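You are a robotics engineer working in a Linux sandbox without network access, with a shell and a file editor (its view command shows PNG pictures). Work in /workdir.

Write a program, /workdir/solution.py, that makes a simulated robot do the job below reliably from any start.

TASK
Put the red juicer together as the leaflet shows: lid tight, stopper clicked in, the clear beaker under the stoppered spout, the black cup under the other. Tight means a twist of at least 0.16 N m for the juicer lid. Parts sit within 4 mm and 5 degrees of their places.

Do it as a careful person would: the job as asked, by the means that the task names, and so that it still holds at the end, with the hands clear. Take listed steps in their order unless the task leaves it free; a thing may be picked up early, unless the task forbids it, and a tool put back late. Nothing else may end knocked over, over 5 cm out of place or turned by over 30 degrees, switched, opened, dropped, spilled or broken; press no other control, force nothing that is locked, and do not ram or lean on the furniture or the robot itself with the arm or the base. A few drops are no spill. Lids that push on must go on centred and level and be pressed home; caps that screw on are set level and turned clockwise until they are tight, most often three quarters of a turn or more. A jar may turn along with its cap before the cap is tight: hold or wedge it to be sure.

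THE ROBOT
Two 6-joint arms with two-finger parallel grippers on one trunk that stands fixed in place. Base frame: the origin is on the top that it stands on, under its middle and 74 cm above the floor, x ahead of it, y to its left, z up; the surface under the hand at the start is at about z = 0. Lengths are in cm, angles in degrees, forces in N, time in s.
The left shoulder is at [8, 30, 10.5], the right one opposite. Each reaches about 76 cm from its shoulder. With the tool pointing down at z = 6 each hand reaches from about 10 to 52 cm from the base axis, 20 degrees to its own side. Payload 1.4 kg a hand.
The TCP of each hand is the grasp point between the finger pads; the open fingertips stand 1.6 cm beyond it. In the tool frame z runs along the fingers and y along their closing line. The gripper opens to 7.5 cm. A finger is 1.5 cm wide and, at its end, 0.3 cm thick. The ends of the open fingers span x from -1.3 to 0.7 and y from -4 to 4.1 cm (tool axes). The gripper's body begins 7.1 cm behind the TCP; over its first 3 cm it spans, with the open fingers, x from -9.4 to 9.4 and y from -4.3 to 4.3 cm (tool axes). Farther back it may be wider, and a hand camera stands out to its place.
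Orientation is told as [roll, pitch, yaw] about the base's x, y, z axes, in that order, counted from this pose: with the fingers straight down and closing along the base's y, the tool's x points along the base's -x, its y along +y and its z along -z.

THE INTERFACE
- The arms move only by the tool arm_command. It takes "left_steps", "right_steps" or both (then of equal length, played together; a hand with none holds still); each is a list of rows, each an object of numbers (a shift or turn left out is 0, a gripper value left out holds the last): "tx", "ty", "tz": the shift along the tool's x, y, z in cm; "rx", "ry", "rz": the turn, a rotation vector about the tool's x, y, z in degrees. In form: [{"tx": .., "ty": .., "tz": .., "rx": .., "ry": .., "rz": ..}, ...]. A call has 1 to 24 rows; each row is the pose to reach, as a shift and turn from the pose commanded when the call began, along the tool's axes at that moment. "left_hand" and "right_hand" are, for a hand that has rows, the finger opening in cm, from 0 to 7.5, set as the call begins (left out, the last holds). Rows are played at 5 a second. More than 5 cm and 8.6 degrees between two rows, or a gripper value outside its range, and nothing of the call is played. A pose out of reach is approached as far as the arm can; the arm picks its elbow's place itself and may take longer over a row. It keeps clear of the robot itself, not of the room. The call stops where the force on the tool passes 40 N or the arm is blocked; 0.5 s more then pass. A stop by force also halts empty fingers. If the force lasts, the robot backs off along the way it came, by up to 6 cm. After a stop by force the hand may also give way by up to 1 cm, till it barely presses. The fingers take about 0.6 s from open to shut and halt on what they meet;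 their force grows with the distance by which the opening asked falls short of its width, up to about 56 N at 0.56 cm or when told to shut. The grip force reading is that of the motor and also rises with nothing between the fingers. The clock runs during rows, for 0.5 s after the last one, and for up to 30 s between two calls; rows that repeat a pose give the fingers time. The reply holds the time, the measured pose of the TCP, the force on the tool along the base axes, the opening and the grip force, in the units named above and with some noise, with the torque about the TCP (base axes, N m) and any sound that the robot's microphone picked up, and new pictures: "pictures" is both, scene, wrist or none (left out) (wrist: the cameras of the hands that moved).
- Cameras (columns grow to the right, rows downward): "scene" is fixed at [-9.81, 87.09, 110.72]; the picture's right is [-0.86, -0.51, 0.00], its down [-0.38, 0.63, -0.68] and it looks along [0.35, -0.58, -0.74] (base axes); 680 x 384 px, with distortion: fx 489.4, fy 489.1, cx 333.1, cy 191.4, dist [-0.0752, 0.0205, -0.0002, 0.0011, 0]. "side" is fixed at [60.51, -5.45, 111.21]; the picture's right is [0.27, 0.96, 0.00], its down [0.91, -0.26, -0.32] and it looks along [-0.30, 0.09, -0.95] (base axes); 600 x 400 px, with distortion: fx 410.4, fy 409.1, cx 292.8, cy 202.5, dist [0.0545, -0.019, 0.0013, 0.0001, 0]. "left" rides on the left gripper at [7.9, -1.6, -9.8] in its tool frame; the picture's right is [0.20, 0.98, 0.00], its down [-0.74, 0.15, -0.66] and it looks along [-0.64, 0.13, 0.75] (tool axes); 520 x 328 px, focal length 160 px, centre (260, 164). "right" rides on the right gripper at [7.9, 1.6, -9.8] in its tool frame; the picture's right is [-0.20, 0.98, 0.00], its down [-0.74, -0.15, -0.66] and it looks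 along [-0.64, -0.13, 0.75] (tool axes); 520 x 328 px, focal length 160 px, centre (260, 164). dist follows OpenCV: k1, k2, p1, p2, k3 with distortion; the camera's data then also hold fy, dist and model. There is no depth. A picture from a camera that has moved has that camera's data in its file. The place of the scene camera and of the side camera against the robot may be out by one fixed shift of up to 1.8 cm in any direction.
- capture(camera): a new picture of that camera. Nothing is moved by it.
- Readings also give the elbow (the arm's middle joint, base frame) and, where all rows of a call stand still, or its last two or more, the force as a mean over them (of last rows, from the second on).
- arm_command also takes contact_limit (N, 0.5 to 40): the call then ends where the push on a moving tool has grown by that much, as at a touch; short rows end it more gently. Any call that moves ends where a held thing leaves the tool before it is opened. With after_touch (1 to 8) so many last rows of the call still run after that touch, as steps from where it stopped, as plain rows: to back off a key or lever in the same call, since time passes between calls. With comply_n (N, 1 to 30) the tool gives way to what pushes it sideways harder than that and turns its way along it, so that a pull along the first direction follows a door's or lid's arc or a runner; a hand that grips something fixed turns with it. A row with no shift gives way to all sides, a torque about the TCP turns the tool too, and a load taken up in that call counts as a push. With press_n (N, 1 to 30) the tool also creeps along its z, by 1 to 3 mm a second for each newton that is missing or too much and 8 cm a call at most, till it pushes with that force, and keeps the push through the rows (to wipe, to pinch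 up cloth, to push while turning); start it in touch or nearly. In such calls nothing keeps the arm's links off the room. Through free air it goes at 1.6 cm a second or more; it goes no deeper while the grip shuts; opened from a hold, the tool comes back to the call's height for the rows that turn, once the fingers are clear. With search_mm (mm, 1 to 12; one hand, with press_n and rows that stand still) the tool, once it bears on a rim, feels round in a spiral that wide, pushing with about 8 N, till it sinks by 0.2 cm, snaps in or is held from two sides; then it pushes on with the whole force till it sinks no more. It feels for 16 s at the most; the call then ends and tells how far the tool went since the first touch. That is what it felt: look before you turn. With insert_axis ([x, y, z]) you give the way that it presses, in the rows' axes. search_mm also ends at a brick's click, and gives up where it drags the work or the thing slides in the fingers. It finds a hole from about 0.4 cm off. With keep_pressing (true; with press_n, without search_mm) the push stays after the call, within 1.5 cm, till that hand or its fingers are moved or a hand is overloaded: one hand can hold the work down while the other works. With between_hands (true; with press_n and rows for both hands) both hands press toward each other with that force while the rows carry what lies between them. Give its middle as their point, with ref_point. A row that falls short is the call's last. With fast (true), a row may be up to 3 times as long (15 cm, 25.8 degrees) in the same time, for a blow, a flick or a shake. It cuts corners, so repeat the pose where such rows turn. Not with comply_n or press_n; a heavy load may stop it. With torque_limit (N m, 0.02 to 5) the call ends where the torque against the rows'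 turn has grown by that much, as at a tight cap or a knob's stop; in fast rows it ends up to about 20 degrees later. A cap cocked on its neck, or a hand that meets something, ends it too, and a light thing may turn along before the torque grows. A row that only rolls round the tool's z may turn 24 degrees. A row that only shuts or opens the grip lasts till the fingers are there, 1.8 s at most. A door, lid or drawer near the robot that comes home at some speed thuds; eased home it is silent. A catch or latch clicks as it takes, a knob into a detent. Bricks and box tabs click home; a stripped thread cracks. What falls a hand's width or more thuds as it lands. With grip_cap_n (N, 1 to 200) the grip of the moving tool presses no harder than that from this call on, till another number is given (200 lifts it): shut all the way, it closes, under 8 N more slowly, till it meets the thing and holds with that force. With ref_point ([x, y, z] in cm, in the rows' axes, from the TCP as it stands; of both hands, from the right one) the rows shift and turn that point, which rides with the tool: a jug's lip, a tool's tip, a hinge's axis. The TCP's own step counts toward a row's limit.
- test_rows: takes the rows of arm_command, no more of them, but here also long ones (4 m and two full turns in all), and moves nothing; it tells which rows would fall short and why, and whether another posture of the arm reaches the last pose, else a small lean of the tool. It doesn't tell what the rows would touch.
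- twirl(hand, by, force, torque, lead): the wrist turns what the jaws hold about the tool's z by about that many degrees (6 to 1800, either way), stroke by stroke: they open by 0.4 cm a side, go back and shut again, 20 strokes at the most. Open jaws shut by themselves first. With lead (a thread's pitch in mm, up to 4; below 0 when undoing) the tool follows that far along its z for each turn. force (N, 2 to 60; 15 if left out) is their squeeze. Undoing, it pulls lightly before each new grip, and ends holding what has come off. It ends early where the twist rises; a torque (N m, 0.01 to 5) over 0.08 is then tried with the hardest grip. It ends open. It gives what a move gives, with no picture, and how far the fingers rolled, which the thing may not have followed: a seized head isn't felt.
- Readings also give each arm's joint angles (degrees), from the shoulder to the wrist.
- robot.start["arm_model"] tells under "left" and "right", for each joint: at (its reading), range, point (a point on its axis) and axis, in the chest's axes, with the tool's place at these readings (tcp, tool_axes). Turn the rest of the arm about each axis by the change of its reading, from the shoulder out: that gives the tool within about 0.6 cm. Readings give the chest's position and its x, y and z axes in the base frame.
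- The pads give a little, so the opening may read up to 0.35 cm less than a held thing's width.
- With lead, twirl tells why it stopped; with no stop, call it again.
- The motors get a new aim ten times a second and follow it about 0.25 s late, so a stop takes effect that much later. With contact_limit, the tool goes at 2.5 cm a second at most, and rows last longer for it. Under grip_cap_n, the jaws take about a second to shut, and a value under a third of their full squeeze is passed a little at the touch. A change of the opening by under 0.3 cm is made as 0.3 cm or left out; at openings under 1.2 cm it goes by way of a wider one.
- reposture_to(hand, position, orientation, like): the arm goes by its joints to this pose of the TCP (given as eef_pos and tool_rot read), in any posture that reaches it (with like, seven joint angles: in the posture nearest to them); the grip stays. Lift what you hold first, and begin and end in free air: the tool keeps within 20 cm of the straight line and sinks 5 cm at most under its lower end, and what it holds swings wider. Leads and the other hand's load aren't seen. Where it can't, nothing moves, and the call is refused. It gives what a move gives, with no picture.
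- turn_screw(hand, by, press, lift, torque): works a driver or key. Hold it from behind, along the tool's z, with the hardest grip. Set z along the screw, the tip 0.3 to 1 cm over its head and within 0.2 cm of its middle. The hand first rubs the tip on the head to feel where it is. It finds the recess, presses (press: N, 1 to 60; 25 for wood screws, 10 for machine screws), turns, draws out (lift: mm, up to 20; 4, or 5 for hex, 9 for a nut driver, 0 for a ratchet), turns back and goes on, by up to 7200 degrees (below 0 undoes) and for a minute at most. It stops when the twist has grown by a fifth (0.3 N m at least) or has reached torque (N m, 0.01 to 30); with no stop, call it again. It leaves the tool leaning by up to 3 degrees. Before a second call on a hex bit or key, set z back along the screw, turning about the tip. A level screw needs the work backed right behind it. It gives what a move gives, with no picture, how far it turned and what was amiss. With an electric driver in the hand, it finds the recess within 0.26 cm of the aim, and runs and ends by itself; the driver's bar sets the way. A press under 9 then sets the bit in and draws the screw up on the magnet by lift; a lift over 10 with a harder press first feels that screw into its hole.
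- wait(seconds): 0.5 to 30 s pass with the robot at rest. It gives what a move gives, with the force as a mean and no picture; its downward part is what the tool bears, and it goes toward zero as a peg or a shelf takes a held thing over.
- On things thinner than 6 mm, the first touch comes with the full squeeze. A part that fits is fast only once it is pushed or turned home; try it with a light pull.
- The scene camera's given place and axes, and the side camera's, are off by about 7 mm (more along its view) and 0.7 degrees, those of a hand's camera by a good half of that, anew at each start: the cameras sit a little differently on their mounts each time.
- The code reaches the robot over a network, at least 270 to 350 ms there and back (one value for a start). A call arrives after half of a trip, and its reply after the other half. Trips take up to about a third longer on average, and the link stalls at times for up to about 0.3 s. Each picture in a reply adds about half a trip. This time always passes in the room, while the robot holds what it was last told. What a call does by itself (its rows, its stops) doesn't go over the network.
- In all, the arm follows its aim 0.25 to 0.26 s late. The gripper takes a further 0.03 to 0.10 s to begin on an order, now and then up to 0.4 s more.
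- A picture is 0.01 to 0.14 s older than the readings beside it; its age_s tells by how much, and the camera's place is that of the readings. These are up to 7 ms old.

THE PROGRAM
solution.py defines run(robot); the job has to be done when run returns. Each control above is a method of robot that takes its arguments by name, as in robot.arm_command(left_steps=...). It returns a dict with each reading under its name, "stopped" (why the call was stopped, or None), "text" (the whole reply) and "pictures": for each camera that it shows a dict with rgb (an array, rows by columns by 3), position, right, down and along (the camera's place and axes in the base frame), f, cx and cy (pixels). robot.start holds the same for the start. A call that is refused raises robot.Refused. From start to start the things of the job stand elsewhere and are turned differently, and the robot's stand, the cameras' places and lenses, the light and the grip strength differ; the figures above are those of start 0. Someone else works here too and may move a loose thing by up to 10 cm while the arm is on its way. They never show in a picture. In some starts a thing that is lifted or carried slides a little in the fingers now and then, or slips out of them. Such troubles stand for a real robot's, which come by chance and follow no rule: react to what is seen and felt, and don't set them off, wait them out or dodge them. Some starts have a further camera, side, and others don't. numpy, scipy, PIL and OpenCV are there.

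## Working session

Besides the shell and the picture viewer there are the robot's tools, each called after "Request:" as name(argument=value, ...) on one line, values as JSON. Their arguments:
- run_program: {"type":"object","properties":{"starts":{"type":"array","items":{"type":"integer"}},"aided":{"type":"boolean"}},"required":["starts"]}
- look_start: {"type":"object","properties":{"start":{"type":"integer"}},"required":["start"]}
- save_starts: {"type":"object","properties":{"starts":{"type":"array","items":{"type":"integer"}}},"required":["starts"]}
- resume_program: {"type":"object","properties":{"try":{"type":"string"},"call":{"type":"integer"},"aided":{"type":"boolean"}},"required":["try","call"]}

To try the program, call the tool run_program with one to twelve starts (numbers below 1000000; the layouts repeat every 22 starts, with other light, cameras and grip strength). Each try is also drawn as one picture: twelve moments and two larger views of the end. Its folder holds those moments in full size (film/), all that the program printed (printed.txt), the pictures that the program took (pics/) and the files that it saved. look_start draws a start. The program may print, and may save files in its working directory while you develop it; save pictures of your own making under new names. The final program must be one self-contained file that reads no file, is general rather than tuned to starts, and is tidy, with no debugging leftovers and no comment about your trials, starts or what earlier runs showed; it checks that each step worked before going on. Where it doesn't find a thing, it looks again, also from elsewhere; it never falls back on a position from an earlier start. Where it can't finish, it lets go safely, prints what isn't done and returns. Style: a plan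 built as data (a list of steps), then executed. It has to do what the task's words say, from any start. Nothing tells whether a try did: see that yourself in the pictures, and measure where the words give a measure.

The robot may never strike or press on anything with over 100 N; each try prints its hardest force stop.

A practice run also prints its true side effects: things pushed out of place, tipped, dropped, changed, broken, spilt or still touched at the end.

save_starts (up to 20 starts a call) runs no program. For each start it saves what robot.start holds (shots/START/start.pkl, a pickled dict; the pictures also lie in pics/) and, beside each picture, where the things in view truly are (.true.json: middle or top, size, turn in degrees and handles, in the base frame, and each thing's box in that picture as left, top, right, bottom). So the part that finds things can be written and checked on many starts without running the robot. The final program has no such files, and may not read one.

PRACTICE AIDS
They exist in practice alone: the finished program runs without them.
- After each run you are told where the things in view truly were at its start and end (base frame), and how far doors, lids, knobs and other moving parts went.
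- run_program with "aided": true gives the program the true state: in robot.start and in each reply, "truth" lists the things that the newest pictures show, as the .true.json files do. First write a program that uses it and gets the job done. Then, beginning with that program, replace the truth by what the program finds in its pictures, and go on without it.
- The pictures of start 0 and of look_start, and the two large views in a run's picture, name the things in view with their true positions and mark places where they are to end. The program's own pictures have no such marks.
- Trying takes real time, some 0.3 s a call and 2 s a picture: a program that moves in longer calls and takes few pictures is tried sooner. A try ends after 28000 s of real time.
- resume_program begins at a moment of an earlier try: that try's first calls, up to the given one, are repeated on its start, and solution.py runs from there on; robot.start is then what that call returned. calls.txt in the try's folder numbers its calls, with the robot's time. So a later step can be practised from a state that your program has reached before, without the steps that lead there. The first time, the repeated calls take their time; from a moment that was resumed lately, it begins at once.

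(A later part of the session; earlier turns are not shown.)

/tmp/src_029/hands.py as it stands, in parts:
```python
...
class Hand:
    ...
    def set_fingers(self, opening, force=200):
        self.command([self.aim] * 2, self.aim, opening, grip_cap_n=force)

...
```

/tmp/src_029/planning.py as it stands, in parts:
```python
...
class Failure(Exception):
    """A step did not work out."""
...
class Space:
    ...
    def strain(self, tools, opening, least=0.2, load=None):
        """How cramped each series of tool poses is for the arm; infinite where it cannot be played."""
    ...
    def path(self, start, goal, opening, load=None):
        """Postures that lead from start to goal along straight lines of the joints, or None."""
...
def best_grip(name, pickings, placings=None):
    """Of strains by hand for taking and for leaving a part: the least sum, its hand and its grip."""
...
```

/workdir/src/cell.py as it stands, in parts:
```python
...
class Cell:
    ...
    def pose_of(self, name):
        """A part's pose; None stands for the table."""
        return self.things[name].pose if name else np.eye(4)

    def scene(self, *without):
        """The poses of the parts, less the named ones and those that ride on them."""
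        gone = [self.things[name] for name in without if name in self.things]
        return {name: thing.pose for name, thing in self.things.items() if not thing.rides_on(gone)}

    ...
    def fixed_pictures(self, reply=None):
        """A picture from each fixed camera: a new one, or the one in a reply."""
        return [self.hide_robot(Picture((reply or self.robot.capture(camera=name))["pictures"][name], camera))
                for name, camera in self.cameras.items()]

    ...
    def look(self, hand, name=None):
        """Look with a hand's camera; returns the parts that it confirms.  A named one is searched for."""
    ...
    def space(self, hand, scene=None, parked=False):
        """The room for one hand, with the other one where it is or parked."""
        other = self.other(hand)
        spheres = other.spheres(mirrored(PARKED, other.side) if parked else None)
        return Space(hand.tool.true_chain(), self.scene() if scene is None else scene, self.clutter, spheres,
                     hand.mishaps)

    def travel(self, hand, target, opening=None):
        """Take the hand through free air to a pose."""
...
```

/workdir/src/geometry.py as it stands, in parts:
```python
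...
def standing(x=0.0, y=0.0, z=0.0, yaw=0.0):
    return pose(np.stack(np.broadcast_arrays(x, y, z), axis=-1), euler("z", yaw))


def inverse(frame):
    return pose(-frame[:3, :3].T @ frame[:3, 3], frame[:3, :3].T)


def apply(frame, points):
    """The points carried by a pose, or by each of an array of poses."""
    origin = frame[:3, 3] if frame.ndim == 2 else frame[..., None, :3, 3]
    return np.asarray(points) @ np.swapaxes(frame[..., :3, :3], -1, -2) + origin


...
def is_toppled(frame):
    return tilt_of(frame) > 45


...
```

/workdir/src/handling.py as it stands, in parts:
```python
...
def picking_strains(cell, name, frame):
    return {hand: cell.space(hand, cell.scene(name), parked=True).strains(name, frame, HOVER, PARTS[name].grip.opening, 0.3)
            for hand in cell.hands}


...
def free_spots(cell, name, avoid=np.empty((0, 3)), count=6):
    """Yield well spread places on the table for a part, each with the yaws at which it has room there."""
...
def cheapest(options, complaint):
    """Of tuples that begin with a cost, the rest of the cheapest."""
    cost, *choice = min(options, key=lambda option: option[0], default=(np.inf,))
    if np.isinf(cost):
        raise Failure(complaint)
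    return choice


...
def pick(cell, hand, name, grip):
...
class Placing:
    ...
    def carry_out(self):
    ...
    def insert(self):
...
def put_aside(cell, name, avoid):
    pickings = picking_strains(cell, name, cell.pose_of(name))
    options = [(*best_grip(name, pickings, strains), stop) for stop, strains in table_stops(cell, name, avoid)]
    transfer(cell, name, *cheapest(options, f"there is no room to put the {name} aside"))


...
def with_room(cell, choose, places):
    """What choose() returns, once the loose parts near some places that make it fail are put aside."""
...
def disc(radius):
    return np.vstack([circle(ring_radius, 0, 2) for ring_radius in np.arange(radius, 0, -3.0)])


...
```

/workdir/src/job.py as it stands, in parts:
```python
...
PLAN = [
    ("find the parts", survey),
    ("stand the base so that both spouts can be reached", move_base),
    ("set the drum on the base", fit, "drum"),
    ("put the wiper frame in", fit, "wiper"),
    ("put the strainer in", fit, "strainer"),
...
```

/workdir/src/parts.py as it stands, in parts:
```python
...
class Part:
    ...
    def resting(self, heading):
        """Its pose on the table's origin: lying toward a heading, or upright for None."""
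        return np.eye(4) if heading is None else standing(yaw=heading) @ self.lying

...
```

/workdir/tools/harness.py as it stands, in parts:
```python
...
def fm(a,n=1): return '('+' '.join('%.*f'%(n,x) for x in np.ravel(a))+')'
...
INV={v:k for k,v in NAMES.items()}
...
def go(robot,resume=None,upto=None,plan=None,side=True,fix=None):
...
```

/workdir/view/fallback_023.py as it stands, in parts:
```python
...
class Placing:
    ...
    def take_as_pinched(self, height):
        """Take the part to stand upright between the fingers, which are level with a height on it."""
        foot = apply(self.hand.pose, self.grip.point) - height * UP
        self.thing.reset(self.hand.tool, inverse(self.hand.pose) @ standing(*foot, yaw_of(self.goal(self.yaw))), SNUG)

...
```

```bash
cd /workdir && cut -c1-170 runs/030_start72/dev.txt; cat /tmp/ks5.txt | cut -c1-220
```

```text
STEP 5 fit auger call 120 sim261 real0 cpu1
  L20 #121 bas87 dru77 bea90 wip43 lid89 hop95 str69 pus92 cup100 aug94 sto100
 transfer #121 auger right tilt60 from (28 -9 0) to drum
  L21 #123 bas82 dru85 hop79 bea60 aug100 wip64 str84
  L22 #125 bas71 dru90 aug99 hop68 wip82 lid88 str71 cup95
  squeeze #127 auger 2.09
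  L23 #130 bas78 dru92 aug96 hop68 wip63 lid85 str76 cup96 | aug true(-13.8 -10.0 3.2) t0 err(0.1 -0.2 0.0) t0
  STOP #131 stopped in row 7 (right hand): the held thing left the tool; the commanded pose is now the measured one
  NOTE #131 heard thud
Could not put the auger in: the right hand lost the auger.
 let_go #131
  locate #133 auger
  L24 #137 bas86 dru79 bea73 wip65 str55 aug60
  L25 #137 
  find #137 auger 0.7 False True (32.8 -10.5 3.6) tilt0 true (32.3 -11.6 3.7) cpu5
  L26 #138 bas76 dru77 wip47 lid89 hop90 str73 pus100 cup100 aug98 sto100
 transfer #138 auger right tilt60 from (33 -11 -0) to drum
  L27 #141 bas78 dru91 hop83 wip68 aug100 lid82 str89 cup97
  L28 #143 bas74 dru95 hop65 aug97 wip59 lid82 str92 cup86
  squeeze #149 auger 2.09
  L29 #152 bas77 dru94 hop69 aug96 wip69 lid85 str90 cup85 | aug true(-8.8 -11.8 2.9) t0 err(0.1 -0.1 0.0) t1
  L30 #154 dru83 bas67 wip97 aug71 str72 lid80 | aug true(0.1 -0.2 21.7) t1 err(-0.1 0.0 0.0) t0
  lower #167 h1.37 floor-1.2 off (0.56 -0.02) F (1 0 2)
   find_key #174 h1.02
   sinks #180 h1.31
  L31 #184 dru72 bas86 wip57 str79 aug44
   = aug true(0.0 0.0 13.1) t0 err(0.1 0.1 -0.0) t0
FINAL dru0.13 wip0.06 str0.09 aug0.09 !!lid(14.3 -20.6 -19.0)y0 t0 !!hop(19.9 -15.0 -5.5)y0 t0 !!pus(14.3 -47.6 -2.5)y0 t0 !!sto(-17.3 -16.8 -14.9)y0 t0 !!bea(-8.5 13.1 0
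END done call 186 sim371 real181 cpu9 MB199
0 ok t31 move15(0 0)(t7) stay dru:l60 wip:l50 str:l55 aug:r60 lid:r55 hop:r60 pus:r70 sto:l50 bea:l45 cup:r35
1 ok t41 move-15(0 0)(t6) stay dru:l15>(28 52) dru:l45 wip:l45 str:l50 aug:l55 lid:r55 hop:l55 pus:l65 sto:r10>(40 -12) sto:r45 bea:r45 cup:r60
2 ok t60 move-59(0 0)(t36) stay dru:l55 wip:l50 str:l55 aug:l60 lid:l55 hop:l60 pus:l70 sto:l45 bea:l45 ~2 cup:r55
3 ok t73 move135(0 0)(t46) stay dru:l50 wip:l45 str:l45 aug:l55 lid:l45 hop:l55 pus:l60 sto:l45 bea:l40 cup:l45
4 ok t55 move-75(0 0)(t21) stay dru:l15>(36 50) dru:l60 wip:l55 str:l55 aug:l65 lid:r60 hop:l60 pus:l70 sto:r50 bea:r45 ~3 cup:r55 ~2
5 ok t37 move15(0 0)(t7) stay dru:r55 wip:r50 str:r50 aug:l60>(36 2) aug:r60 lid:r55 hop:r55 pus:r65 sto:l50 bea:r45 cup:r40
6 FAIL10 t84 stay dru:r40>(20 -40) dru:r45 wip:r55 str:r55 aug:r60 lid:r55 hop:r55 pus:r65 sto:l45 NOPATH sto:l45 NOPATH sto:l45 NOPATH sto:l45 NOPATH [the left hand has no free way.]
7 ok t21 stay dru:l60 wip:l45 str:l45 aug:l55 lid:l45 hop:l55 pus:l60 sto:l50 bea:l50 cup:r45
8 CRASH 
9 ok t35 stay dru:l40 wip:l40 str:l45 aug:l55 lid:l45 hop:l50 pus:l60 sto:l50 ~3 bea:l45 ~3 cup:l40
10 ok t59 move30(-5 0)(t22) stay dru:l15>(38 42) dru:l45 wip:l45 str:l50 aug:l55 lid:l55 hop:l55 pus:l65 sto:r50 bea:r45 cup:r35>(30 -8) cup:l35 ~2
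11 ok t28 stay dru:l30>(24 64) dru:l40 wip:l40 str:l45 aug:l55 lid:l45 hop:l55 pus:l55 sto:l50 bea:l45 cup:l45
12 ok t23 stay dru:l40 wip:l40 str:l40 aug:l55 lid:l50 hop:l50 pus:l60 sto:l50 bea:l45 cup:r35
13 ok t25 stay dru:l45 wip:l45 str:l45 aug:l55 lid:l55 hop:l55 pus:l60 sto:l50 bea:l45 cup:l40
14 ok t61 move-75(0 0)(t25) stay dru:l45 wip:l40 str:l45 aug:l55 lid:l45 hop:l55 pus:l60 sto:r50 bea:l50 ~3 cup:l45 ~7
15 ok t29 stay dru:r50 wip:r50 str:r45 aug:r50 lid:r45 hop:r55 pus:r60 sto:r45>(26 -30) sto:l50 bea:l45 cup:r45
16 ok t50 move-45(-4 -4)(t15) stay dru:l20>(38 46) dru:l55 wip:l50 str:l55 aug:l65 lid:l60 hop:l60 pus:l70 sto:r50 bea:l55 cup:r35>(36 -2) cup:l40 ~2
17 ok t40 move15(0 0)(t10) stay dru:l20>(38 34) dru:l55 wip:l55 str:l55 aug:l65 lid:r60 hop:l60 pus:l70 sto:r50 bea:r45 cup:r60
18 ok t32 stay dru:l15>(28 2) dru:r50 wip:l55 str:r50 aug:r60 lid:r55 hop:r55 pus:l70 sto:r50 bea:r45 ~3 cup:r45
19 ok t21 stay dru:r45 wip:r40 str:r45 aug:r55 lid:r50 hop:r55 pus:r65 sto:l50 bea:l45 cup:r45
20 ok t63 move-120(0 0)(t27) move-45(0 0)(t8) stay dru:l40>(20 -2) dru:l45 wip:l40 str:l40 aug:l55 lid:l45 hop:l50 pus:l55 sto:l50 bea:l45 ~4 cup:l40 ~3
21 ok t31 stay dru:l25>(26 60) dru:l40 wip:l50 str:l45 aug:r70 lid:l45 hop:l55 pus:l60 sto:r50 bea:l50 ~3 cup:l35 ~4
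```

```bash
cd /workdir && cat > tools/topple.py <<'EOF'
"""dev plan: drop parts on their sides, then have the job code stand them up"""
from harness import *
import handling
def topple(c,name):
    c.dropped=getattr(c,'dropped',set());rng=np.random.default_rng(len(c.dropped)+int(c.pose_of('base')[0,3]*100))
    if name not in c.dropped:
        c.dropped.add(name)
        hand,grip=cheapest([best_grip(name,picking_strains(c,name,c.pose_of(name)))],'x');handling.pick(c,hand,name,grip)
        spots=[s for s,_ in free_spots(c,name,disc(1),4)];local=c.things[name].local;sp=c.space(hand,c.scene(name),parked=True)
        T=np.array([standing(*s[:2],3)@PARTS[name].resting(h)@standing(yaw=y)@inverse(local) for s in spots for h in range(0,360,30) for y in range(0,360,30)])
        st=sp.strain(T[:,None],WIDE_OPEN,.5,(name,local))+rng.uniform(0,6,len(T))
        if np.isinf(st.min()): raise Failure('no drop pose')
        c.travel(hand,T[st.argmin()]);c.look(hand,name);hand.set_fingers(PARTS[name].grip.opening+2);hand.load=None
        raise Failure('dropped on purpose')
    if is_toppled(c.pose_of(name)): handling.with_room(c,lambda d:cheapest([best_grip(name,picking_strains(d,name,d.pose_of(name)))],'no grip'),c.pose_of(name)[None,:3,3]);handling.put_aside(c,name,np.empty((0,3)))
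    c.fixed_pictures();t=c.robot.truth[INV[name]];print('RESULT',name,'tilt',t['tilt'],fm(t['centre']),'est',fm(apply(c.pose_of(name),PARTS[name].middle)))
def safe(c,name):
    try: job.carry_out(c,'stand up '+name,topple,name) or print('RESULT',name,'FAILED')
    except Failure as f: print('RESULT',name,f)
def plan(names): return job.PLAN[:1]+[('topple',safe,n) for n in names]
EOF
cat > solution.py <<'EOF'
import sys; sys.path.insert(0,'/workdir/tools')
from topple import *
def run(robot):
    job.ATTEMPTS=4
    go(robot,plan=plan(['auger','pusher','cup','strainer','beaker','hopper']))
EOF
```

```text
(no output)
```

Request:
run_program(starts=[0,7,13], aided=true)

```text
start 0: the program ran to its end; ended at 138 s after 45 calls; force stops 0; side effects: none; picture: runs/031_start0/film.png
truly, at the start (base frame, cm): juicer base middle [49.1, -4.4, 9.0], turned -102.0 degrees; juicer drum middle [42.3, 27.1, 3.8], turned -81.0 degrees; wiper frame middle [21.8, 31.4, 2.5], turned -93.0 degrees; juicer strainer middle [45.9, 9.5, 3.2], turned 85.0 degrees; auger middle [10.8, 0.5, 3.7], turned -179.0 degrees; hopper middle [21.3, -35.5, 2.6], turned 32.0 degrees; pusher middle [34.9, -2.7, 4.5], turned 76.0 degrees; juice beaker middle [25.5, 9.4, 5.3], turned 44.0 degrees; pulp cup middle [47.8, -39.8, 5.3], turned -130.0 degrees; juicer lid middle [52.0, -22.8, 3.8], turned 178.0 degrees; spout stopper middle [32.1, -26.6, 1.3], turned 60.0 degrees; leaflet middle [61.9, 29.0, 13.3], turned -90.0 degrees; beet shot bottle middle [37.0, -51.5, 4.1], turned -121.0 degrees; berry shot bottle middle [45.5, -52.0, 4.1], turned -80.0 degrees; carrot shot bottle middle [28.5, -51.0, 4.1], turned -84.0 degrees; melon shot bottle middle [43.0, -59.2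, 4.1], turned -113.0 degrees
truly, at the end (base frame, cm): juicer base middle [49.1, -4.4, 9.0], turned -102.0 degrees; juicer drum middle [42.3, 27.1, 3.8], turned -81.0 degrees; wiper frame middle [21.8, 31.4, 2.5], turned -93.0 degrees; juicer strainer middle [45.9, 9.5, 3.2], turned 85.0 degrees; auger middle [29.3, -15.5, 2.9], turned -111.0 degrees; hopper middle [21.3, -35.5, 2.6], turned 32.0 degrees; pusher middle [34.9, -2.7, 4.5], turned 76.0 degrees; juice beaker middle [25.5, 9.4, 5.3], turned 44.0 degrees; pulp cup middle [47.8, -39.8, 5.3], turned -130.0 degrees; juicer lid middle [52.0, -22.8, 3.8], turned 178.0 degrees; spout stopper middle [32.1, -26.6, 1.3], turned 60.0 degrees; carrot shot bottle middle [28.5, -51.0, 4.1], turned -84.0 degrees; ginger shot bottle middle [26.0, -58.5, 4.1], turned -125.0 degrees; beet shot bottle middle [37.0, -51.5, 4.1], turned -121.0 degrees; coconut shot bottle middle [34.0, -59.0, 4.1], turned -117.0 degrees; kale shot bottle middle [26.0, -67.0, 4.1], turned -88.0 degrees
CRASH

start 7: the program ran to its end; ended at 132 s after 49 calls; force stops 0; side effects: none; picture: runs/031_start7/film.png
truly, at the start (base frame, cm): juicer base middle [41.2, 28.5, 9.0], turned -98.0 degrees; juicer drum middle [39.0, 70.8, 3.8], turned 89.0 degrees; wiper frame middle [12.5, 64.1, 2.5], turned -22.0 degrees; juicer strainer middle [36.7, 42.1, 3.2], turned -177.0 degrees; auger middle [13.2, 51.0, 3.7], turned 91.0 degrees; hopper middle [26.6, 2.7, 2.6], turned -1.0 degrees; pusher middle [27.3, 38.5, 4.5], turned -28.0 degrees; juice beaker middle [23.0, 28.7, 5.3], turned -14.0 degrees; pulp cup middle [9.1, 16.2, 5.3], turned 63.0 degrees; juicer lid middle [42.9, 6.0, 3.8], turned -91.0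 degrees; spout stopper middle [20.6, 41.8, 1.3], turned -46.0 degrees; melon shot bottle middle [43.0, -24.2, 4.1], turned -113.0 degrees; coconut shot bottle middle [34.0, -24.0, 4.1], turned -117.0 degrees; beet shot bottle middle [37.0, -16.5, 4.1], turned -121.0 degrees; berry shot bottle middle [45.5, -17.0, 4.1], turned -80.0 degrees; kale shot bottle middle [26.0, -32.0, 4.1], turned -88.0 degrees
truly, at the end (base frame, cm): juicer base middle [41.2, 28.5, 9.0], turned -98.0 degrees; juicer drum middle [39.0, 70.8, 3.8], turned 89.0 degrees; wiper frame middle [12.5, 64.1, 2.5], turned -22.0 degrees; juicer strainer middle [36.7, 42.1, 3.2], turned -177.0 degrees; auger middle [25.1, 50.6, 2.9], turned -106.0 degrees; hopper middle [26.6, 2.7, 2.6], turned -1.0 degrees; pusher middle [27.3, 38.5, 4.5], turned -28.0 degrees; juice beaker middle [23.0, 28.7, 5.3], turned -14.0 degrees; pulp cup middle [9.1, 16.2, 5.3], turned 63.0 degrees; juicer lid middle [42.9, 6.0, 3.8], turned -91.0 degrees; spout stopper middle [20.6, 41.8, 1.3], turned -46.0 degrees; kale shot bottle middle [26.0, -32.0, 4.1], turned -88.0 degrees; week rack middle [41.0, -42.0, 1.5], turned -90.0 degrees; ginger shot bottle middle [26.0, -23.5, 4.1], turned -125.0 degrees; coconut shot bottle middle [34.0, -24.0, 4.1], turned -117.0 degrees; melon shot bottle middle [43.0, -24.2, 4.1], turned -113.0 degrees
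CRASH

start 13: the program ran to its end; ended at 225 s after 106 calls; force stops 0; side effects: none; picture: runs/031_start13/film.png
truly, at the start (base frame, cm): juicer base middle [47.0, 28.0, 9.0], turned -85.0 degrees; juicer drum middle [41.2, 65.7, 3.8], turned -81.0 degrees; wiper frame middle [23.6, 73.5, 2.5], turned 89.0 degrees; juicer strainer middle [18.5, 19.0, 3.2], turned -146.0 degrees; auger middle [14.6, 47.1, 3.7], turned 128.0 degrees; hopper middle [13.2, -3.5, 2.6], turned -168.0 degrees; pusher middle [18.5, 7.8, 4.5], turned 75.0 degrees; juice beaker middle [28.4, 48.0, 5.3], turned 7.0 degrees; pulp cup middle [39.0, -4.2, 5.3], turned -142.0 degrees; juicer lid middle [45.6, 11.6, 3.8], turned -101.0 degrees; spout stopper middle [27.4, 16.9, 1.3], turned 150.0 degrees; melon shot bottle middle [43.0, -24.2, 4.1], turned -113.0 degrees; coconut shot bottle middle [34.0, -24.0, 4.1], turned -117.0 degrees; beet shot bottle middle [37.0, -16.5, 4.1], turned -121.0 degrees; berry shot bottle middle [45.5, -17.0, 4.1], turned -80.0 degrees; week rack middle [41.0, -42.0, 1.5], turned -90.0 degrees
truly, at the end (base frame, cm): juicer base middle [47.0, 28.0, 9.0], turned -85.0 degrees; juicer drum middle [41.2, 65.7, 3.8], turned -81.0 degrees; wiper frame middle [23.6, 73.5, 2.5], turned 89.0 degrees; juicer strainer middle [18.5, 19.0, 3.2], turned -146.0 degrees; auger middle [30.9, 24.5, 3.7], turned 38.0 degrees; hopper middle [13.2, -3.5, 2.6], turned -168.0 degrees; pusher middle [32.9, 36.6, 4.5], turned 145.0 degrees; juice beaker middle [28.4, 48.0, 5.3], turned 7.0 degrees; pulp cup middle [31.9, 0.8, 3.3], turned -115.0 degrees; juicer lid middle [45.6, 11.6, 3.8], turned -101.0 degrees; spout stopper middle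 [27.4, 16.9, 1.3], turned 150.0 degrees; beet shot bottle middle [37.0, -16.5, 4.1], turned -121.0 degrees; berry shot bottle middle [45.5, -17.0, 4.1], turned -80.0 degrees; carrot shot bottle middle [28.5, -16.0, 4.1], turned -84.0 degrees; coconut shot bottle middle [34.0, -24.0, 4.1], turned -117.0 degrees; melon shot bottle middle [43.0, -24.2, 4.1], turned -113.0 degrees
CRASH
```

```bash
cd /workdir; for s in 0 7 13; do echo == $s; tail -n 25 runs/031_start$s/dev.txt | cut -c1-220; done
```

```text
== 0
  File "/workdir/src/job.py", line 320, in carry_out
    any(succeeds("let go", let_go, cell) for _ in range(2))
    ~~~^^^^^^^^^^^^^^^^^^^^^^^^^^^^^^^^^^^^^^^^^^^^^^^^^^^^
  File "/workdir/src/job.py", line 320, in <genexpr>
    any(succeeds("let go", let_go, cell) for _ in range(2))
        ~~~~~~~~^^^^^^^^^^^^^^^^^^^^^^^^
  File "/workdir/src/job.py", line 308, in succeeds
    action(*arguments)
    ~~~~~~^^^^^^^^^^^^
  File "/workdir/tools/harness.py", line 48, in g
    r=f(*a,**k)
  File "/workdir/src/handling.py", line 467, in let_go
    cell.locate(name)
    ~~~~~~~~~~~^^^^^^
  File "/workdir/tools/harness.py", line 48, in g
    r=f(*a,**k)
  File "/workdir/src/cell.py", line 218, in locate
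    if self.find(name, pictures, 0.7) or self.find(name, pictures, toppled=not PARTS[name].period):
                                         ~~~~~~~~~^^^^^^^^^^^^^^^^^^^^^^^^^^^^^^^^^^^^^^^^^^^^^^^^
  File "/workdir/tools/harness.py", line 47, in g
    if before: before(*a,**k)
               ~~~~~~^^^^^^^^
TypeError: lock() got an unexpected keyword argument 'toppled'
FINAL !!dru(-28.8 -12.7 -12.5)y21 t0 !!wip(-7.7 -18.5 -0.6)y-12 t0 !!str(17.7 1.9 -0.6)y0 t0 !!aug(39.8 -18.4 -2.6)y0 t80 !!lid(50.6 2.9 -6.5)y0 t0 !!hop(30.2 13.8 -5.5)y0 t0 !!pus(17.8 -19.5 -2.5)y0 t0 !!sto(60.4 -17.4 
END CRASH call 45 sim134 real182 cpu27 MB280
== 7
  File "/workdir/src/job.py", line 320, in carry_out
    any(succeeds("let go", let_go, cell) for _ in range(2))
    ~~~^^^^^^^^^^^^^^^^^^^^^^^^^^^^^^^^^^^^^^^^^^^^^^^^^^^^
  File "/workdir/src/job.py", line 320, in <genexpr>
    any(succeeds("let go", let_go, cell) for _ in range(2))
        ~~~~~~~~^^^^^^^^^^^^^^^^^^^^^^^^
  File "/workdir/src/job.py", line 308, in succeeds
    action(*arguments)
    ~~~~~~^^^^^^^^^^^^
  File "/workdir/tools/harness.py", line 48, in g
    r=f(*a,**k)
  File "/workdir/src/handling.py", line 467, in let_go
    cell.locate(name)
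    ~~~~~~~~~~~^^^^^^
  File "/workdir/tools/harness.py", line 48, in g
    r=f(*a,**k)
  File "/workdir/src/cell.py", line 218, in locate
    if self.find(name, pictures, 0.7) or self.find(name, pictures, toppled=not PARTS[name].period):
                                         ~~~~~~~~~^^^^^^^^^^^^^^^^^^^^^^^^^^^^^^^^^^^^^^^^^^^^^^^^
  File "/workdir/tools/harness.py", line 47, in g
    if before: before(*a,**k)
               ~~~~~~^^^^^^^^
TypeError: lock() got an unexpected keyword argument 'toppled'
FINAL !!dru(-41.9 -5.6 -12.5)y-173 t0 !!wip(-7.4 27.5 -0.6)y69 t0 !!str(-29.0 2.9 -0.6)y0 t0 !!aug(-20.7 14.6 -2.7)y0 t80 !!lid(-65.0 -3.9 -6.5)y0 t0 !!hop(3.6 -16.2 -5.5)y0 t0 !!pus(-32.2 -16.2 -2.5)y0 t0 !!sto(-20.3 19
END CRASH call 49 sim128 real163 cpu28 MB283
== 13
  File "/workdir/src/job.py", line 320, in carry_out
    any(succeeds("let go", let_go, cell) for _ in range(2))
    ~~~^^^^^^^^^^^^^^^^^^^^^^^^^^^^^^^^^^^^^^^^^^^^^^^^^^^^
  File "/workdir/src/job.py", line 320, in <genexpr>
    any(succeeds("let go", let_go, cell) for _ in range(2))
        ~~~~~~~~^^^^^^^^^^^^^^^^^^^^^^^^
  File "/workdir/src/job.py", line 308, in succeeds
    action(*arguments)
    ~~~~~~^^^^^^^^^^^^
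  File "/workdir/tools/harness.py", line 48, in g
    r=f(*a,**k)
  File "/workdir/src/handling.py", line 467, in let_go
    cell.locate(name)
    ~~~~~~~~~~~^^^^^^
  File "/workdir/tools/harness.py", line 48, in g
    r=f(*a,**k)
  File "/workdir/src/cell.py", line 218, in locate
    if self.find(name, pictures, 0.7) or self.find(name, pictures, toppled=not PARTS[name].period):
                                         ~~~~~~~~~^^^^^^^^^^^^^^^^^^^^^^^^^^^^^^^^^^^^^^^^^^^^^^^^
  File "/workdir/tools/harness.py", line 47, in g
    if before: before(*a,**k)
               ~~~~~~^^^^^^^^
TypeError: lock() got an unexpected keyword argument 'toppled'
FINAL !!dru(-37.8 -2.1 -12.5)y4 t0 !!wip(-10.7 -15.1 -0.6)y-10 t0 !!str(42.3 -28.6 -0.6)y0 t0 !!aug(38.9 -15.5 -0.6)y0 t0 !!lid(53.9 -3.0 -6.5)y0 t0 !!hop(21.0 -28.9 -5.5)y0 t0 !!pus(-22.1 -17.2 -2.5)y0 t0 !!sto(55.0 -20
END CRASH call 106 sim222 real268 cpu37 MB283
```

```bash
cd /workdir; wc -l src/*.py tools/*.py; cat tools/topple.py; cat solution.py
```

```text
   172 src/belief.py
   247 src/cell.py
   158 src/finding.py
   218 src/geometry.py
   467 src/handling.py
   184 src/hands.py
   332 src/job.py
   132 src/kinematics.py
   161 src/parts.py
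   213 src/planning.py
   229 src/vision.py
    62 tools/ba.py
    41 tools/bk.py
    18 tools/build.py
     9 tools/common.py
     7 tools/crop.py
    22 tools/dev.py
    24 tools/ds.py
    13 tools/dt.py
     5 tools/ed.py
    20 tools/err.py
    26 tools/err2.py
    28 tools/err3.py
    41 tools/feas.py
   122 tools/fit0.py
    20 tools/fr.py
     4 tools/g2.py
    14 tools/g3.py
    27 tools/g4.py
   136 tools/harness.py
    35 tools/kin.py
    89 tools/kinsim.py
    13 tools/ko.py
    19 tools/map.py
    27 tools/models0.py
    14 tools/mont.py
    11 tools/np_.py
    18 tools/nw.py
     7 tools/pic.py
    38 tools/pm.py
    38 tools/rz.py
    13 tools/sheet.py
     3 tools/stub.py
    23 tools/survey.py
    19 tools/t1.py
    13 tools/t2.py
    21 tools/t3.py
     9 tools/t4.py
    10 tools/tab.py
    20 tools/topple.py
    36 tools/wires.py
    79 tools/xlib.py
     8 tools/xp.py
    30 tools/zoom.py
  3745 total
"""dev plan: drop parts on their sides, then have the job code stand them up"""
from harness import *
import handling
def topple(c,name):
    c.dropped=getattr(c,'dropped',set());rng=np.random.default_rng(len(c.dropped)+int(c.pose_of('base')[0,3]*100))
    if name not in c.dropped:
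        c.dropped.add(name)
        hand,grip=cheapest([best_grip(name,picking_strains(c,name,c.pose_of(name)))],'x');handling.pick(c,hand,name,grip)
        spots=[s for s,_ in free_spots(c,name,disc(1),4)];local=c.things[name].local;sp=c.space(hand,c.scene(name),parked=True)
        T=np.array([standing(*s[:2],3)@PARTS[name].resting(h)@standing(yaw=y)@inverse(local) for s in spots for h in range(0,360,30) for y in range(0,360,30)])
        st=sp.strain(T[:,None],WIDE_OPEN,.5,(name,local))+rng.uniform(0,6,len(T))
        if np.isinf(st.min()): raise Failure('no drop pose')
        c.travel(hand,T[st.argmin()]);c.look(hand,name);hand.set_fingers(PARTS[name].grip.opening+2);hand.load=None
        raise Failure('dropped on purpose')
    if is_toppled(c.pose_of(name)): handling.with_room(c,lambda d:cheapest([best_grip(name,picking_strains(d,name,d.pose_of(name)))],'no grip'),c.pose_of(name)[None,:3,3]);handling.put_aside(c,name,np.empty((0,3)))
    c.fixed_pictures();t=c.robot.truth[INV[name]];print('RESULT',name,'tilt',t['tilt'],fm(t['centre']),'est',fm(apply(c.pose_of(name),PARTS[name].middle)))
def safe(c,name):
    try: job.carry_out(c,'stand up '+name,topple,name) or print('RESULT',name,'FAILED')
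    except Failure as f: print('RESULT',name,f)
def plan(names): return job.PLAN[:1]+[('topple',safe,n) for n in names]
import sys; sys.path.insert(0,'/workdir/tools')
from topple import *
def run(robot):
    job.ATTEMPTS=4
    go(robot,plan=plan(['auger','pusher','cup','strainer','beaker','hopper']))
```

```bash
cd /workdir; cat tools/harness.py | cut -c1-260
```

```text
"""Dev wrapper: logs to dev.txt, overlays, checkpoints.  go(robot, resume=(run,step), upto=N)"""
import os
for k in('OPENBLAS_NUM_THREADS','OMP_NUM_THREADS'): os.environ[k]='1'
from dev import *
cv2.setNumThreads(1)
import job,handling,cell as cellmod,hands,traceback,functools,resource
from job import *
MODS=[job,handling,cellmod,hands]
class Proxy:
    def __init__(s,robot,n=0): s.r=robot;s.start=robot.start;s.n=n;s.truth={};s.t=0;s.note(robot.start);s.Refused=robot.Refused;s.log=[];s.last={}
    def note(s,r):
        for t in r.get('truth',[]) or []: s.truth[t['name']]=t
        s.fresh={t['name'] for t in r.get('truth',[]) or []};s.t=r.get('time_s',s.t)
    def __getattr__(s,k):
        if k.startswith('__') or k=='r': raise AttributeError(k)
        def f(**kw):
            r=getattr(s.r,k)(**kw);s.n+=1;s.note(r)
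            if 'time_s' in r: s.last=r
            if r.get('stopped'): print('  STOP #%d'%s.n,r['stopped'])
            for x in r:
                if 'heard' in x or 'reach' in x: print('  NOTE #%d'%s.n,x,r[x])
            s.log.append((s.n,k,kw,{a:b for a,b in r.items() if a not in('pictures','text')}));return r
        return f
    def __getstate__(s): return dict(n=s.n,truth=s.truth,start=s.start,log=[],t=s.t,last={},fresh=set())
C=None
def fm(a,n=1): return '('+' '.join('%.*f'%(n,x) for x in np.ravel(a))+')'
def overlay(c,p,tag,ag):
    im=cv2.resize(np.uint8(np.clip(p.image*.8,0,1)**.7*255),None,fx=1.5,fy=1.5,interpolation=cv2.INTER_CUBIC);sc=c.scene();p.refresh()
    for n in ag:
        o=Outline.of_part(p,sc,n,7)
        if len(o.points):
            for q in (o.seen(p,sc[n])[0]+.5)*1.5-.5: cv2.circle(im,np.int32(q*4),3,(0,255,255) if ag[n]>CONFIRMED else (255,0,255),-1,cv2.LINE_AA,2)
    if p.size[0]==520: im=np.ascontiguousarray(im[::-1,::-1])
    cv2.putText(im,tag,(5,18),0,.55,(255,255,0));cv2.imwrite('ov_%s.jpg'%tag.split()[0],im[...,::-1],[1,88])
INV={v:k for k,v in NAMES.items()}
def rel(c,n,ref):
    """estimated and true pose of n in ref"""
    R=c.robot;T=true_poses(R.truth.values(),99)
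    if n not in T or ref not in T or n not in c.things or ref not in c.things: return ''
    a=inverse(T[ref])@T[n];b=inverse(c.pose_of(ref))@c.pose_of(n);P=PARTS[n].period
    mid=apply(b,PARTS[n].middle)[:2]-apply(a,PARTS[n].middle)[:2] if n not in OFF else (b-a)[:2,3]
    return '%s%s true%s%s t%s err%s%s t%.0f'%(n[:3],'' if INV[n] in R.fresh else '?',fm(a[:3,3]),' y%.0f'%wrapped(yaw_of(a),P) if P else '',R.truth[INV[n]]['tilt'],fm([*mid,b[2,3]-a[2,3]]),' y%.0f'%wrapped(yaw_of(b)-yaw_of(a),P) if P else '',tilt_of(b))
def patch(owner,name,before=None,after=None):
    f=getattr(owner,name)
    @functools.wraps(f)
    def g(*a,**k):
        if before: before(*a,**k)
        r=f(*a,**k)
        if after: after(r,*a,**k)
        return r
    setattr(owner,name,g)
    if owner in MODS:
        for m in MODS:
            if getattr(m,name,None) is f: setattr(m,name,g)
def N(): return '#%d'%C.robot.n
def studied(ag,c,p,within=0):
    c.nl=getattr(c,'nl',0)+1;held=[h.load for h in c.hands if h.load]
    print('  L%d %s'%(c.nl,N()),' '.join('%s%.0f'%(n[:3],100*a) for n,a in ag.items()),*['| '+rel(c,n,'base') for n in held or [n for n in getattr(c,'watch',()) if n in ag]]);overlay(c,p,'%03d %s'%(c.nl,N()),ag)
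patch(Cell,'study',after=studied)
def found(r,c,name,pics,bar=0,toppled=False):
    if (not r and bar<.4) or C.step: print('  find',N(),name,bar,toppled,r,fm(apply(c.pose_of(name),PARTS[name].middle))+' tilt%.0f'%tilt_of(c.pose_of(name)) if r else '','true',fm(C.robot.truth[INV[name]]['centre']) if INV[name] in C.robot.truth else '','cpu%
patch(Cell,'find',after=found)
patch(Cell,'measure',after=lambda r,c,n:print('  measured',N(),rel(c,n,'base'),'est',fm(seat_offset(c,n)[:2,3],2),'baseyaw%.1f'%wrapped(yaw_of(c.pose_of('base'))-c.robot.truth['juicer base']['yaw'])))
patch(handling,'nudge',lambda c,n,a:print('  nudge',N(),n,fm(a[:2],2)))
patch(handling,'grasp',after=lambda r,c,h,n:n in('beaker','cup') and print('  grasp',h.side,'closing',fm((inverse(c.pose_of('base'))@h.pose)[:2,1]),'at',fm((inverse(c.pose_of('base'))@h.pose)[:2,3]),'tilt%.0f'%(180-tilt_of(h.pose))))
patch(Cell,'locate',lambda c,n:print('  locate',N(),n))
patch(handling,'transfer',lambda c,n,h,g,s:print(' transfer',N(),n,h.side,'tilt%.0f'%(180-tilt_of(g)),'from',fm(c.pose_of(n)[:3,3],0),'to',s.on or fm(s.local[:2,3],0)))
patch(handling,'put_aside',lambda c,n,a:print(' aside',N(),n))
patch(handling,'inspect',after=lambda r,c,h,n,g:print('  inspected',N(),rel(c,n,'base')))
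patch(handling,'squeeze',after=lambda r,h,g,n:print('  squeeze',N(),n,h.opening))
patch(handling,'let_go',lambda c:print(' let_go',N()))
patch(job,'best_course',after=lambda r,c:print('  best_course','stay' if r is None else '%d%s'%(sum(wrapped(yaw_of(b)-yaw_of(a)) for a,b in zip(r,r[1:])),fm((r[-1]-r[0])[:2,3],0)),'base',fm(c.pose_of('base')[:2,3]),'%.0f'%yaw_of(c.pose_of('base')),'cpu%.0f'%ti
patch(handling,'reach',lambda c,h,n,g,o:n in('base','lid') and print('  reach',N(),n,h.side,'tilt%.0f'%(180-tilt_of(g))))
patch(job,'wind_up',after=lambda r,*a:print('  wind_up',N(),r))
patch(job,'best_pinch',after=lambda r,c:print('  pinch',N(),r[0].side,'dip%.0f'%(tilt_of(r[1])-90),'heading%.0f'%np.degrees(np.arctan2(r[1][1,2],r[1][0,2]))))
patch(Hand,'set_fingers',after=lambda r,h,o,f=0:o==0 and C.step==10 and print('  fingers',N(),f,h.opening))
def force(h): return fm(C.robot.last.get(h.side+'_force',[0]),0)
def lowered(r,p,floor,*a): print('  lower',N(),'h%.2f floor%.1f'%(p.height(),floor),'off',fm((p.thing.pose-p.goal(p.yaw))[:2,3],2),'F',force(p.hand))
patch(Placing,'lower',after=lowered)
for nm in('aim_again','find_key','sinks'): patch(Placing,nm,after=lambda r,p,*a,nm=nm:print('  ',nm,N(),'h%.2f'%p.height()))
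patch(Hand,'feel_round',after=lambda r,h,mm:print('  feel',N(),mm,[(k,v) for k,v in C.robot.last.items() if not k.startswith(('left_','right_','chest','time','text','truth','pict','left j','right j')) and v]))
def pathed(r,sp,*a):
    if r is None: pickle.dump((sp,a),open('nopath%d.pkl'%C.robot.n,'wb'));print('  nopath',N())
patch(Space,'path',after=pathed)
patch(Space,'escape',after=lambda r,*a:print('  escape',N(),len(r)))
import fcntl,ctypes,gc
LOCK=[]
def lock(c,*a):
    while not c.step and not LOCK:
        for k in range(2):
            f=open('/tmp/survey%d.lock'%k,'w')
            try: fcntl.flock(f,fcntl.LOCK_EX|fcntl.LOCK_NB);LOCK.append(f);return
            except OSError: f.close()
        time.sleep(1)
patch(Cell,'find',lock)
def status(c,args):
    gc.collect();ctypes.CDLL('libc.so.6').malloc_trim(0)
    while LOCK: LOCK.pop().close()
    for n in (args or ['base'])[:1]:
        if n!='base': print('   =',rel(c,n,'base'))
def final(c):
    R=c.robot
    for cam in ('scene','side'): R.capture(camera=cam)
    T=true_poses(R.truth.values(),99)
    if 'base' not in T: return
    whole=assembled(np.eye(4));whole['beaker']=standing(-10.8);out=[]
    for n in SEATS:
        if n not in T: out.append(n+'?');continue
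        on=SEATS[n].on if SEATS[n].on in T else 'base';d=inverse(whole[n])@whole[on]@inverse(T[on])@T[n];P=PARTS[n].period;y=wrapped(yaw_of(d),P) if P else 0;t=R.truth[INV[n]]['tilt']
        bad=np.linalg.norm(d[:3,3])>.39 or abs(y)>4 or t>4 or (n=='lid' and d[2,3]>-.1)
        out.append(('!!' if bad else '')+n[:3]+(fm(d[:3,3])+'y%.0f t%d'%(y,t) if bad else '%.2f'%np.linalg.norm(d[:3,3])))
    print('FINAL',' '.join(out))
def go(robot,resume=None,upto=None,plan=None,side=True,fix=None):
    global C
    t0=time.time();first=0;out=sys.stdout;sys.stdout=open('dev.txt','w',1);plan=(plan or job.PLAN)[:upto]
    if resume:
        c=pickle.load(open(glob.glob('/workdir/runs/%s*/ck%d.pkl'%resume)[0],'rb'));R=c.robot;R.r=robot;R.Refused=robot.Refused;first=resume[1];c.__dict__.setdefault('screwed',0)
    else:
        R=Proxy(robot)
        if not side: R.start={**R.start,'pictures':{k:v for k,v in R.start['pictures'].items() if k!='side'}}
        c=Cell(R)
    C=c;res='done'
    if fix: fix(c)
    stamp=lambda:'call %d sim%.0f real%.0f cpu%.0f'%(R.n,R.t,time.time()-t0,time.process_time())
    try:
        for k,step in list(enumerate(plan))[first:]:
            c.step=k;pickle.dump(c,open('ck%d.pkl'%k,'wb'));print('STEP',k,step[1].__name__,*step[2:],stamp())
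            if not job.carry_out(c,*step):
                res='GAVE UP at %d %s'%(k,step[0]);break
            status(c,step[2:])
        else: pickle.dump(c,open('ck%d.pkl'%len(plan),'wb'))
    except Exception: traceback.print_exc(file=sys.stdout);res='CRASH'
    try: final(c)
    except Exception: traceback.print_exc(file=sys.stdout)
    print('END',res,stamp(),'MB%d'%(resource.getrusage(0).ru_maxrss/1024))
    pickle.dump(R.log,open('log.pkl','wb'));sys.stdout=out;print(res)
```

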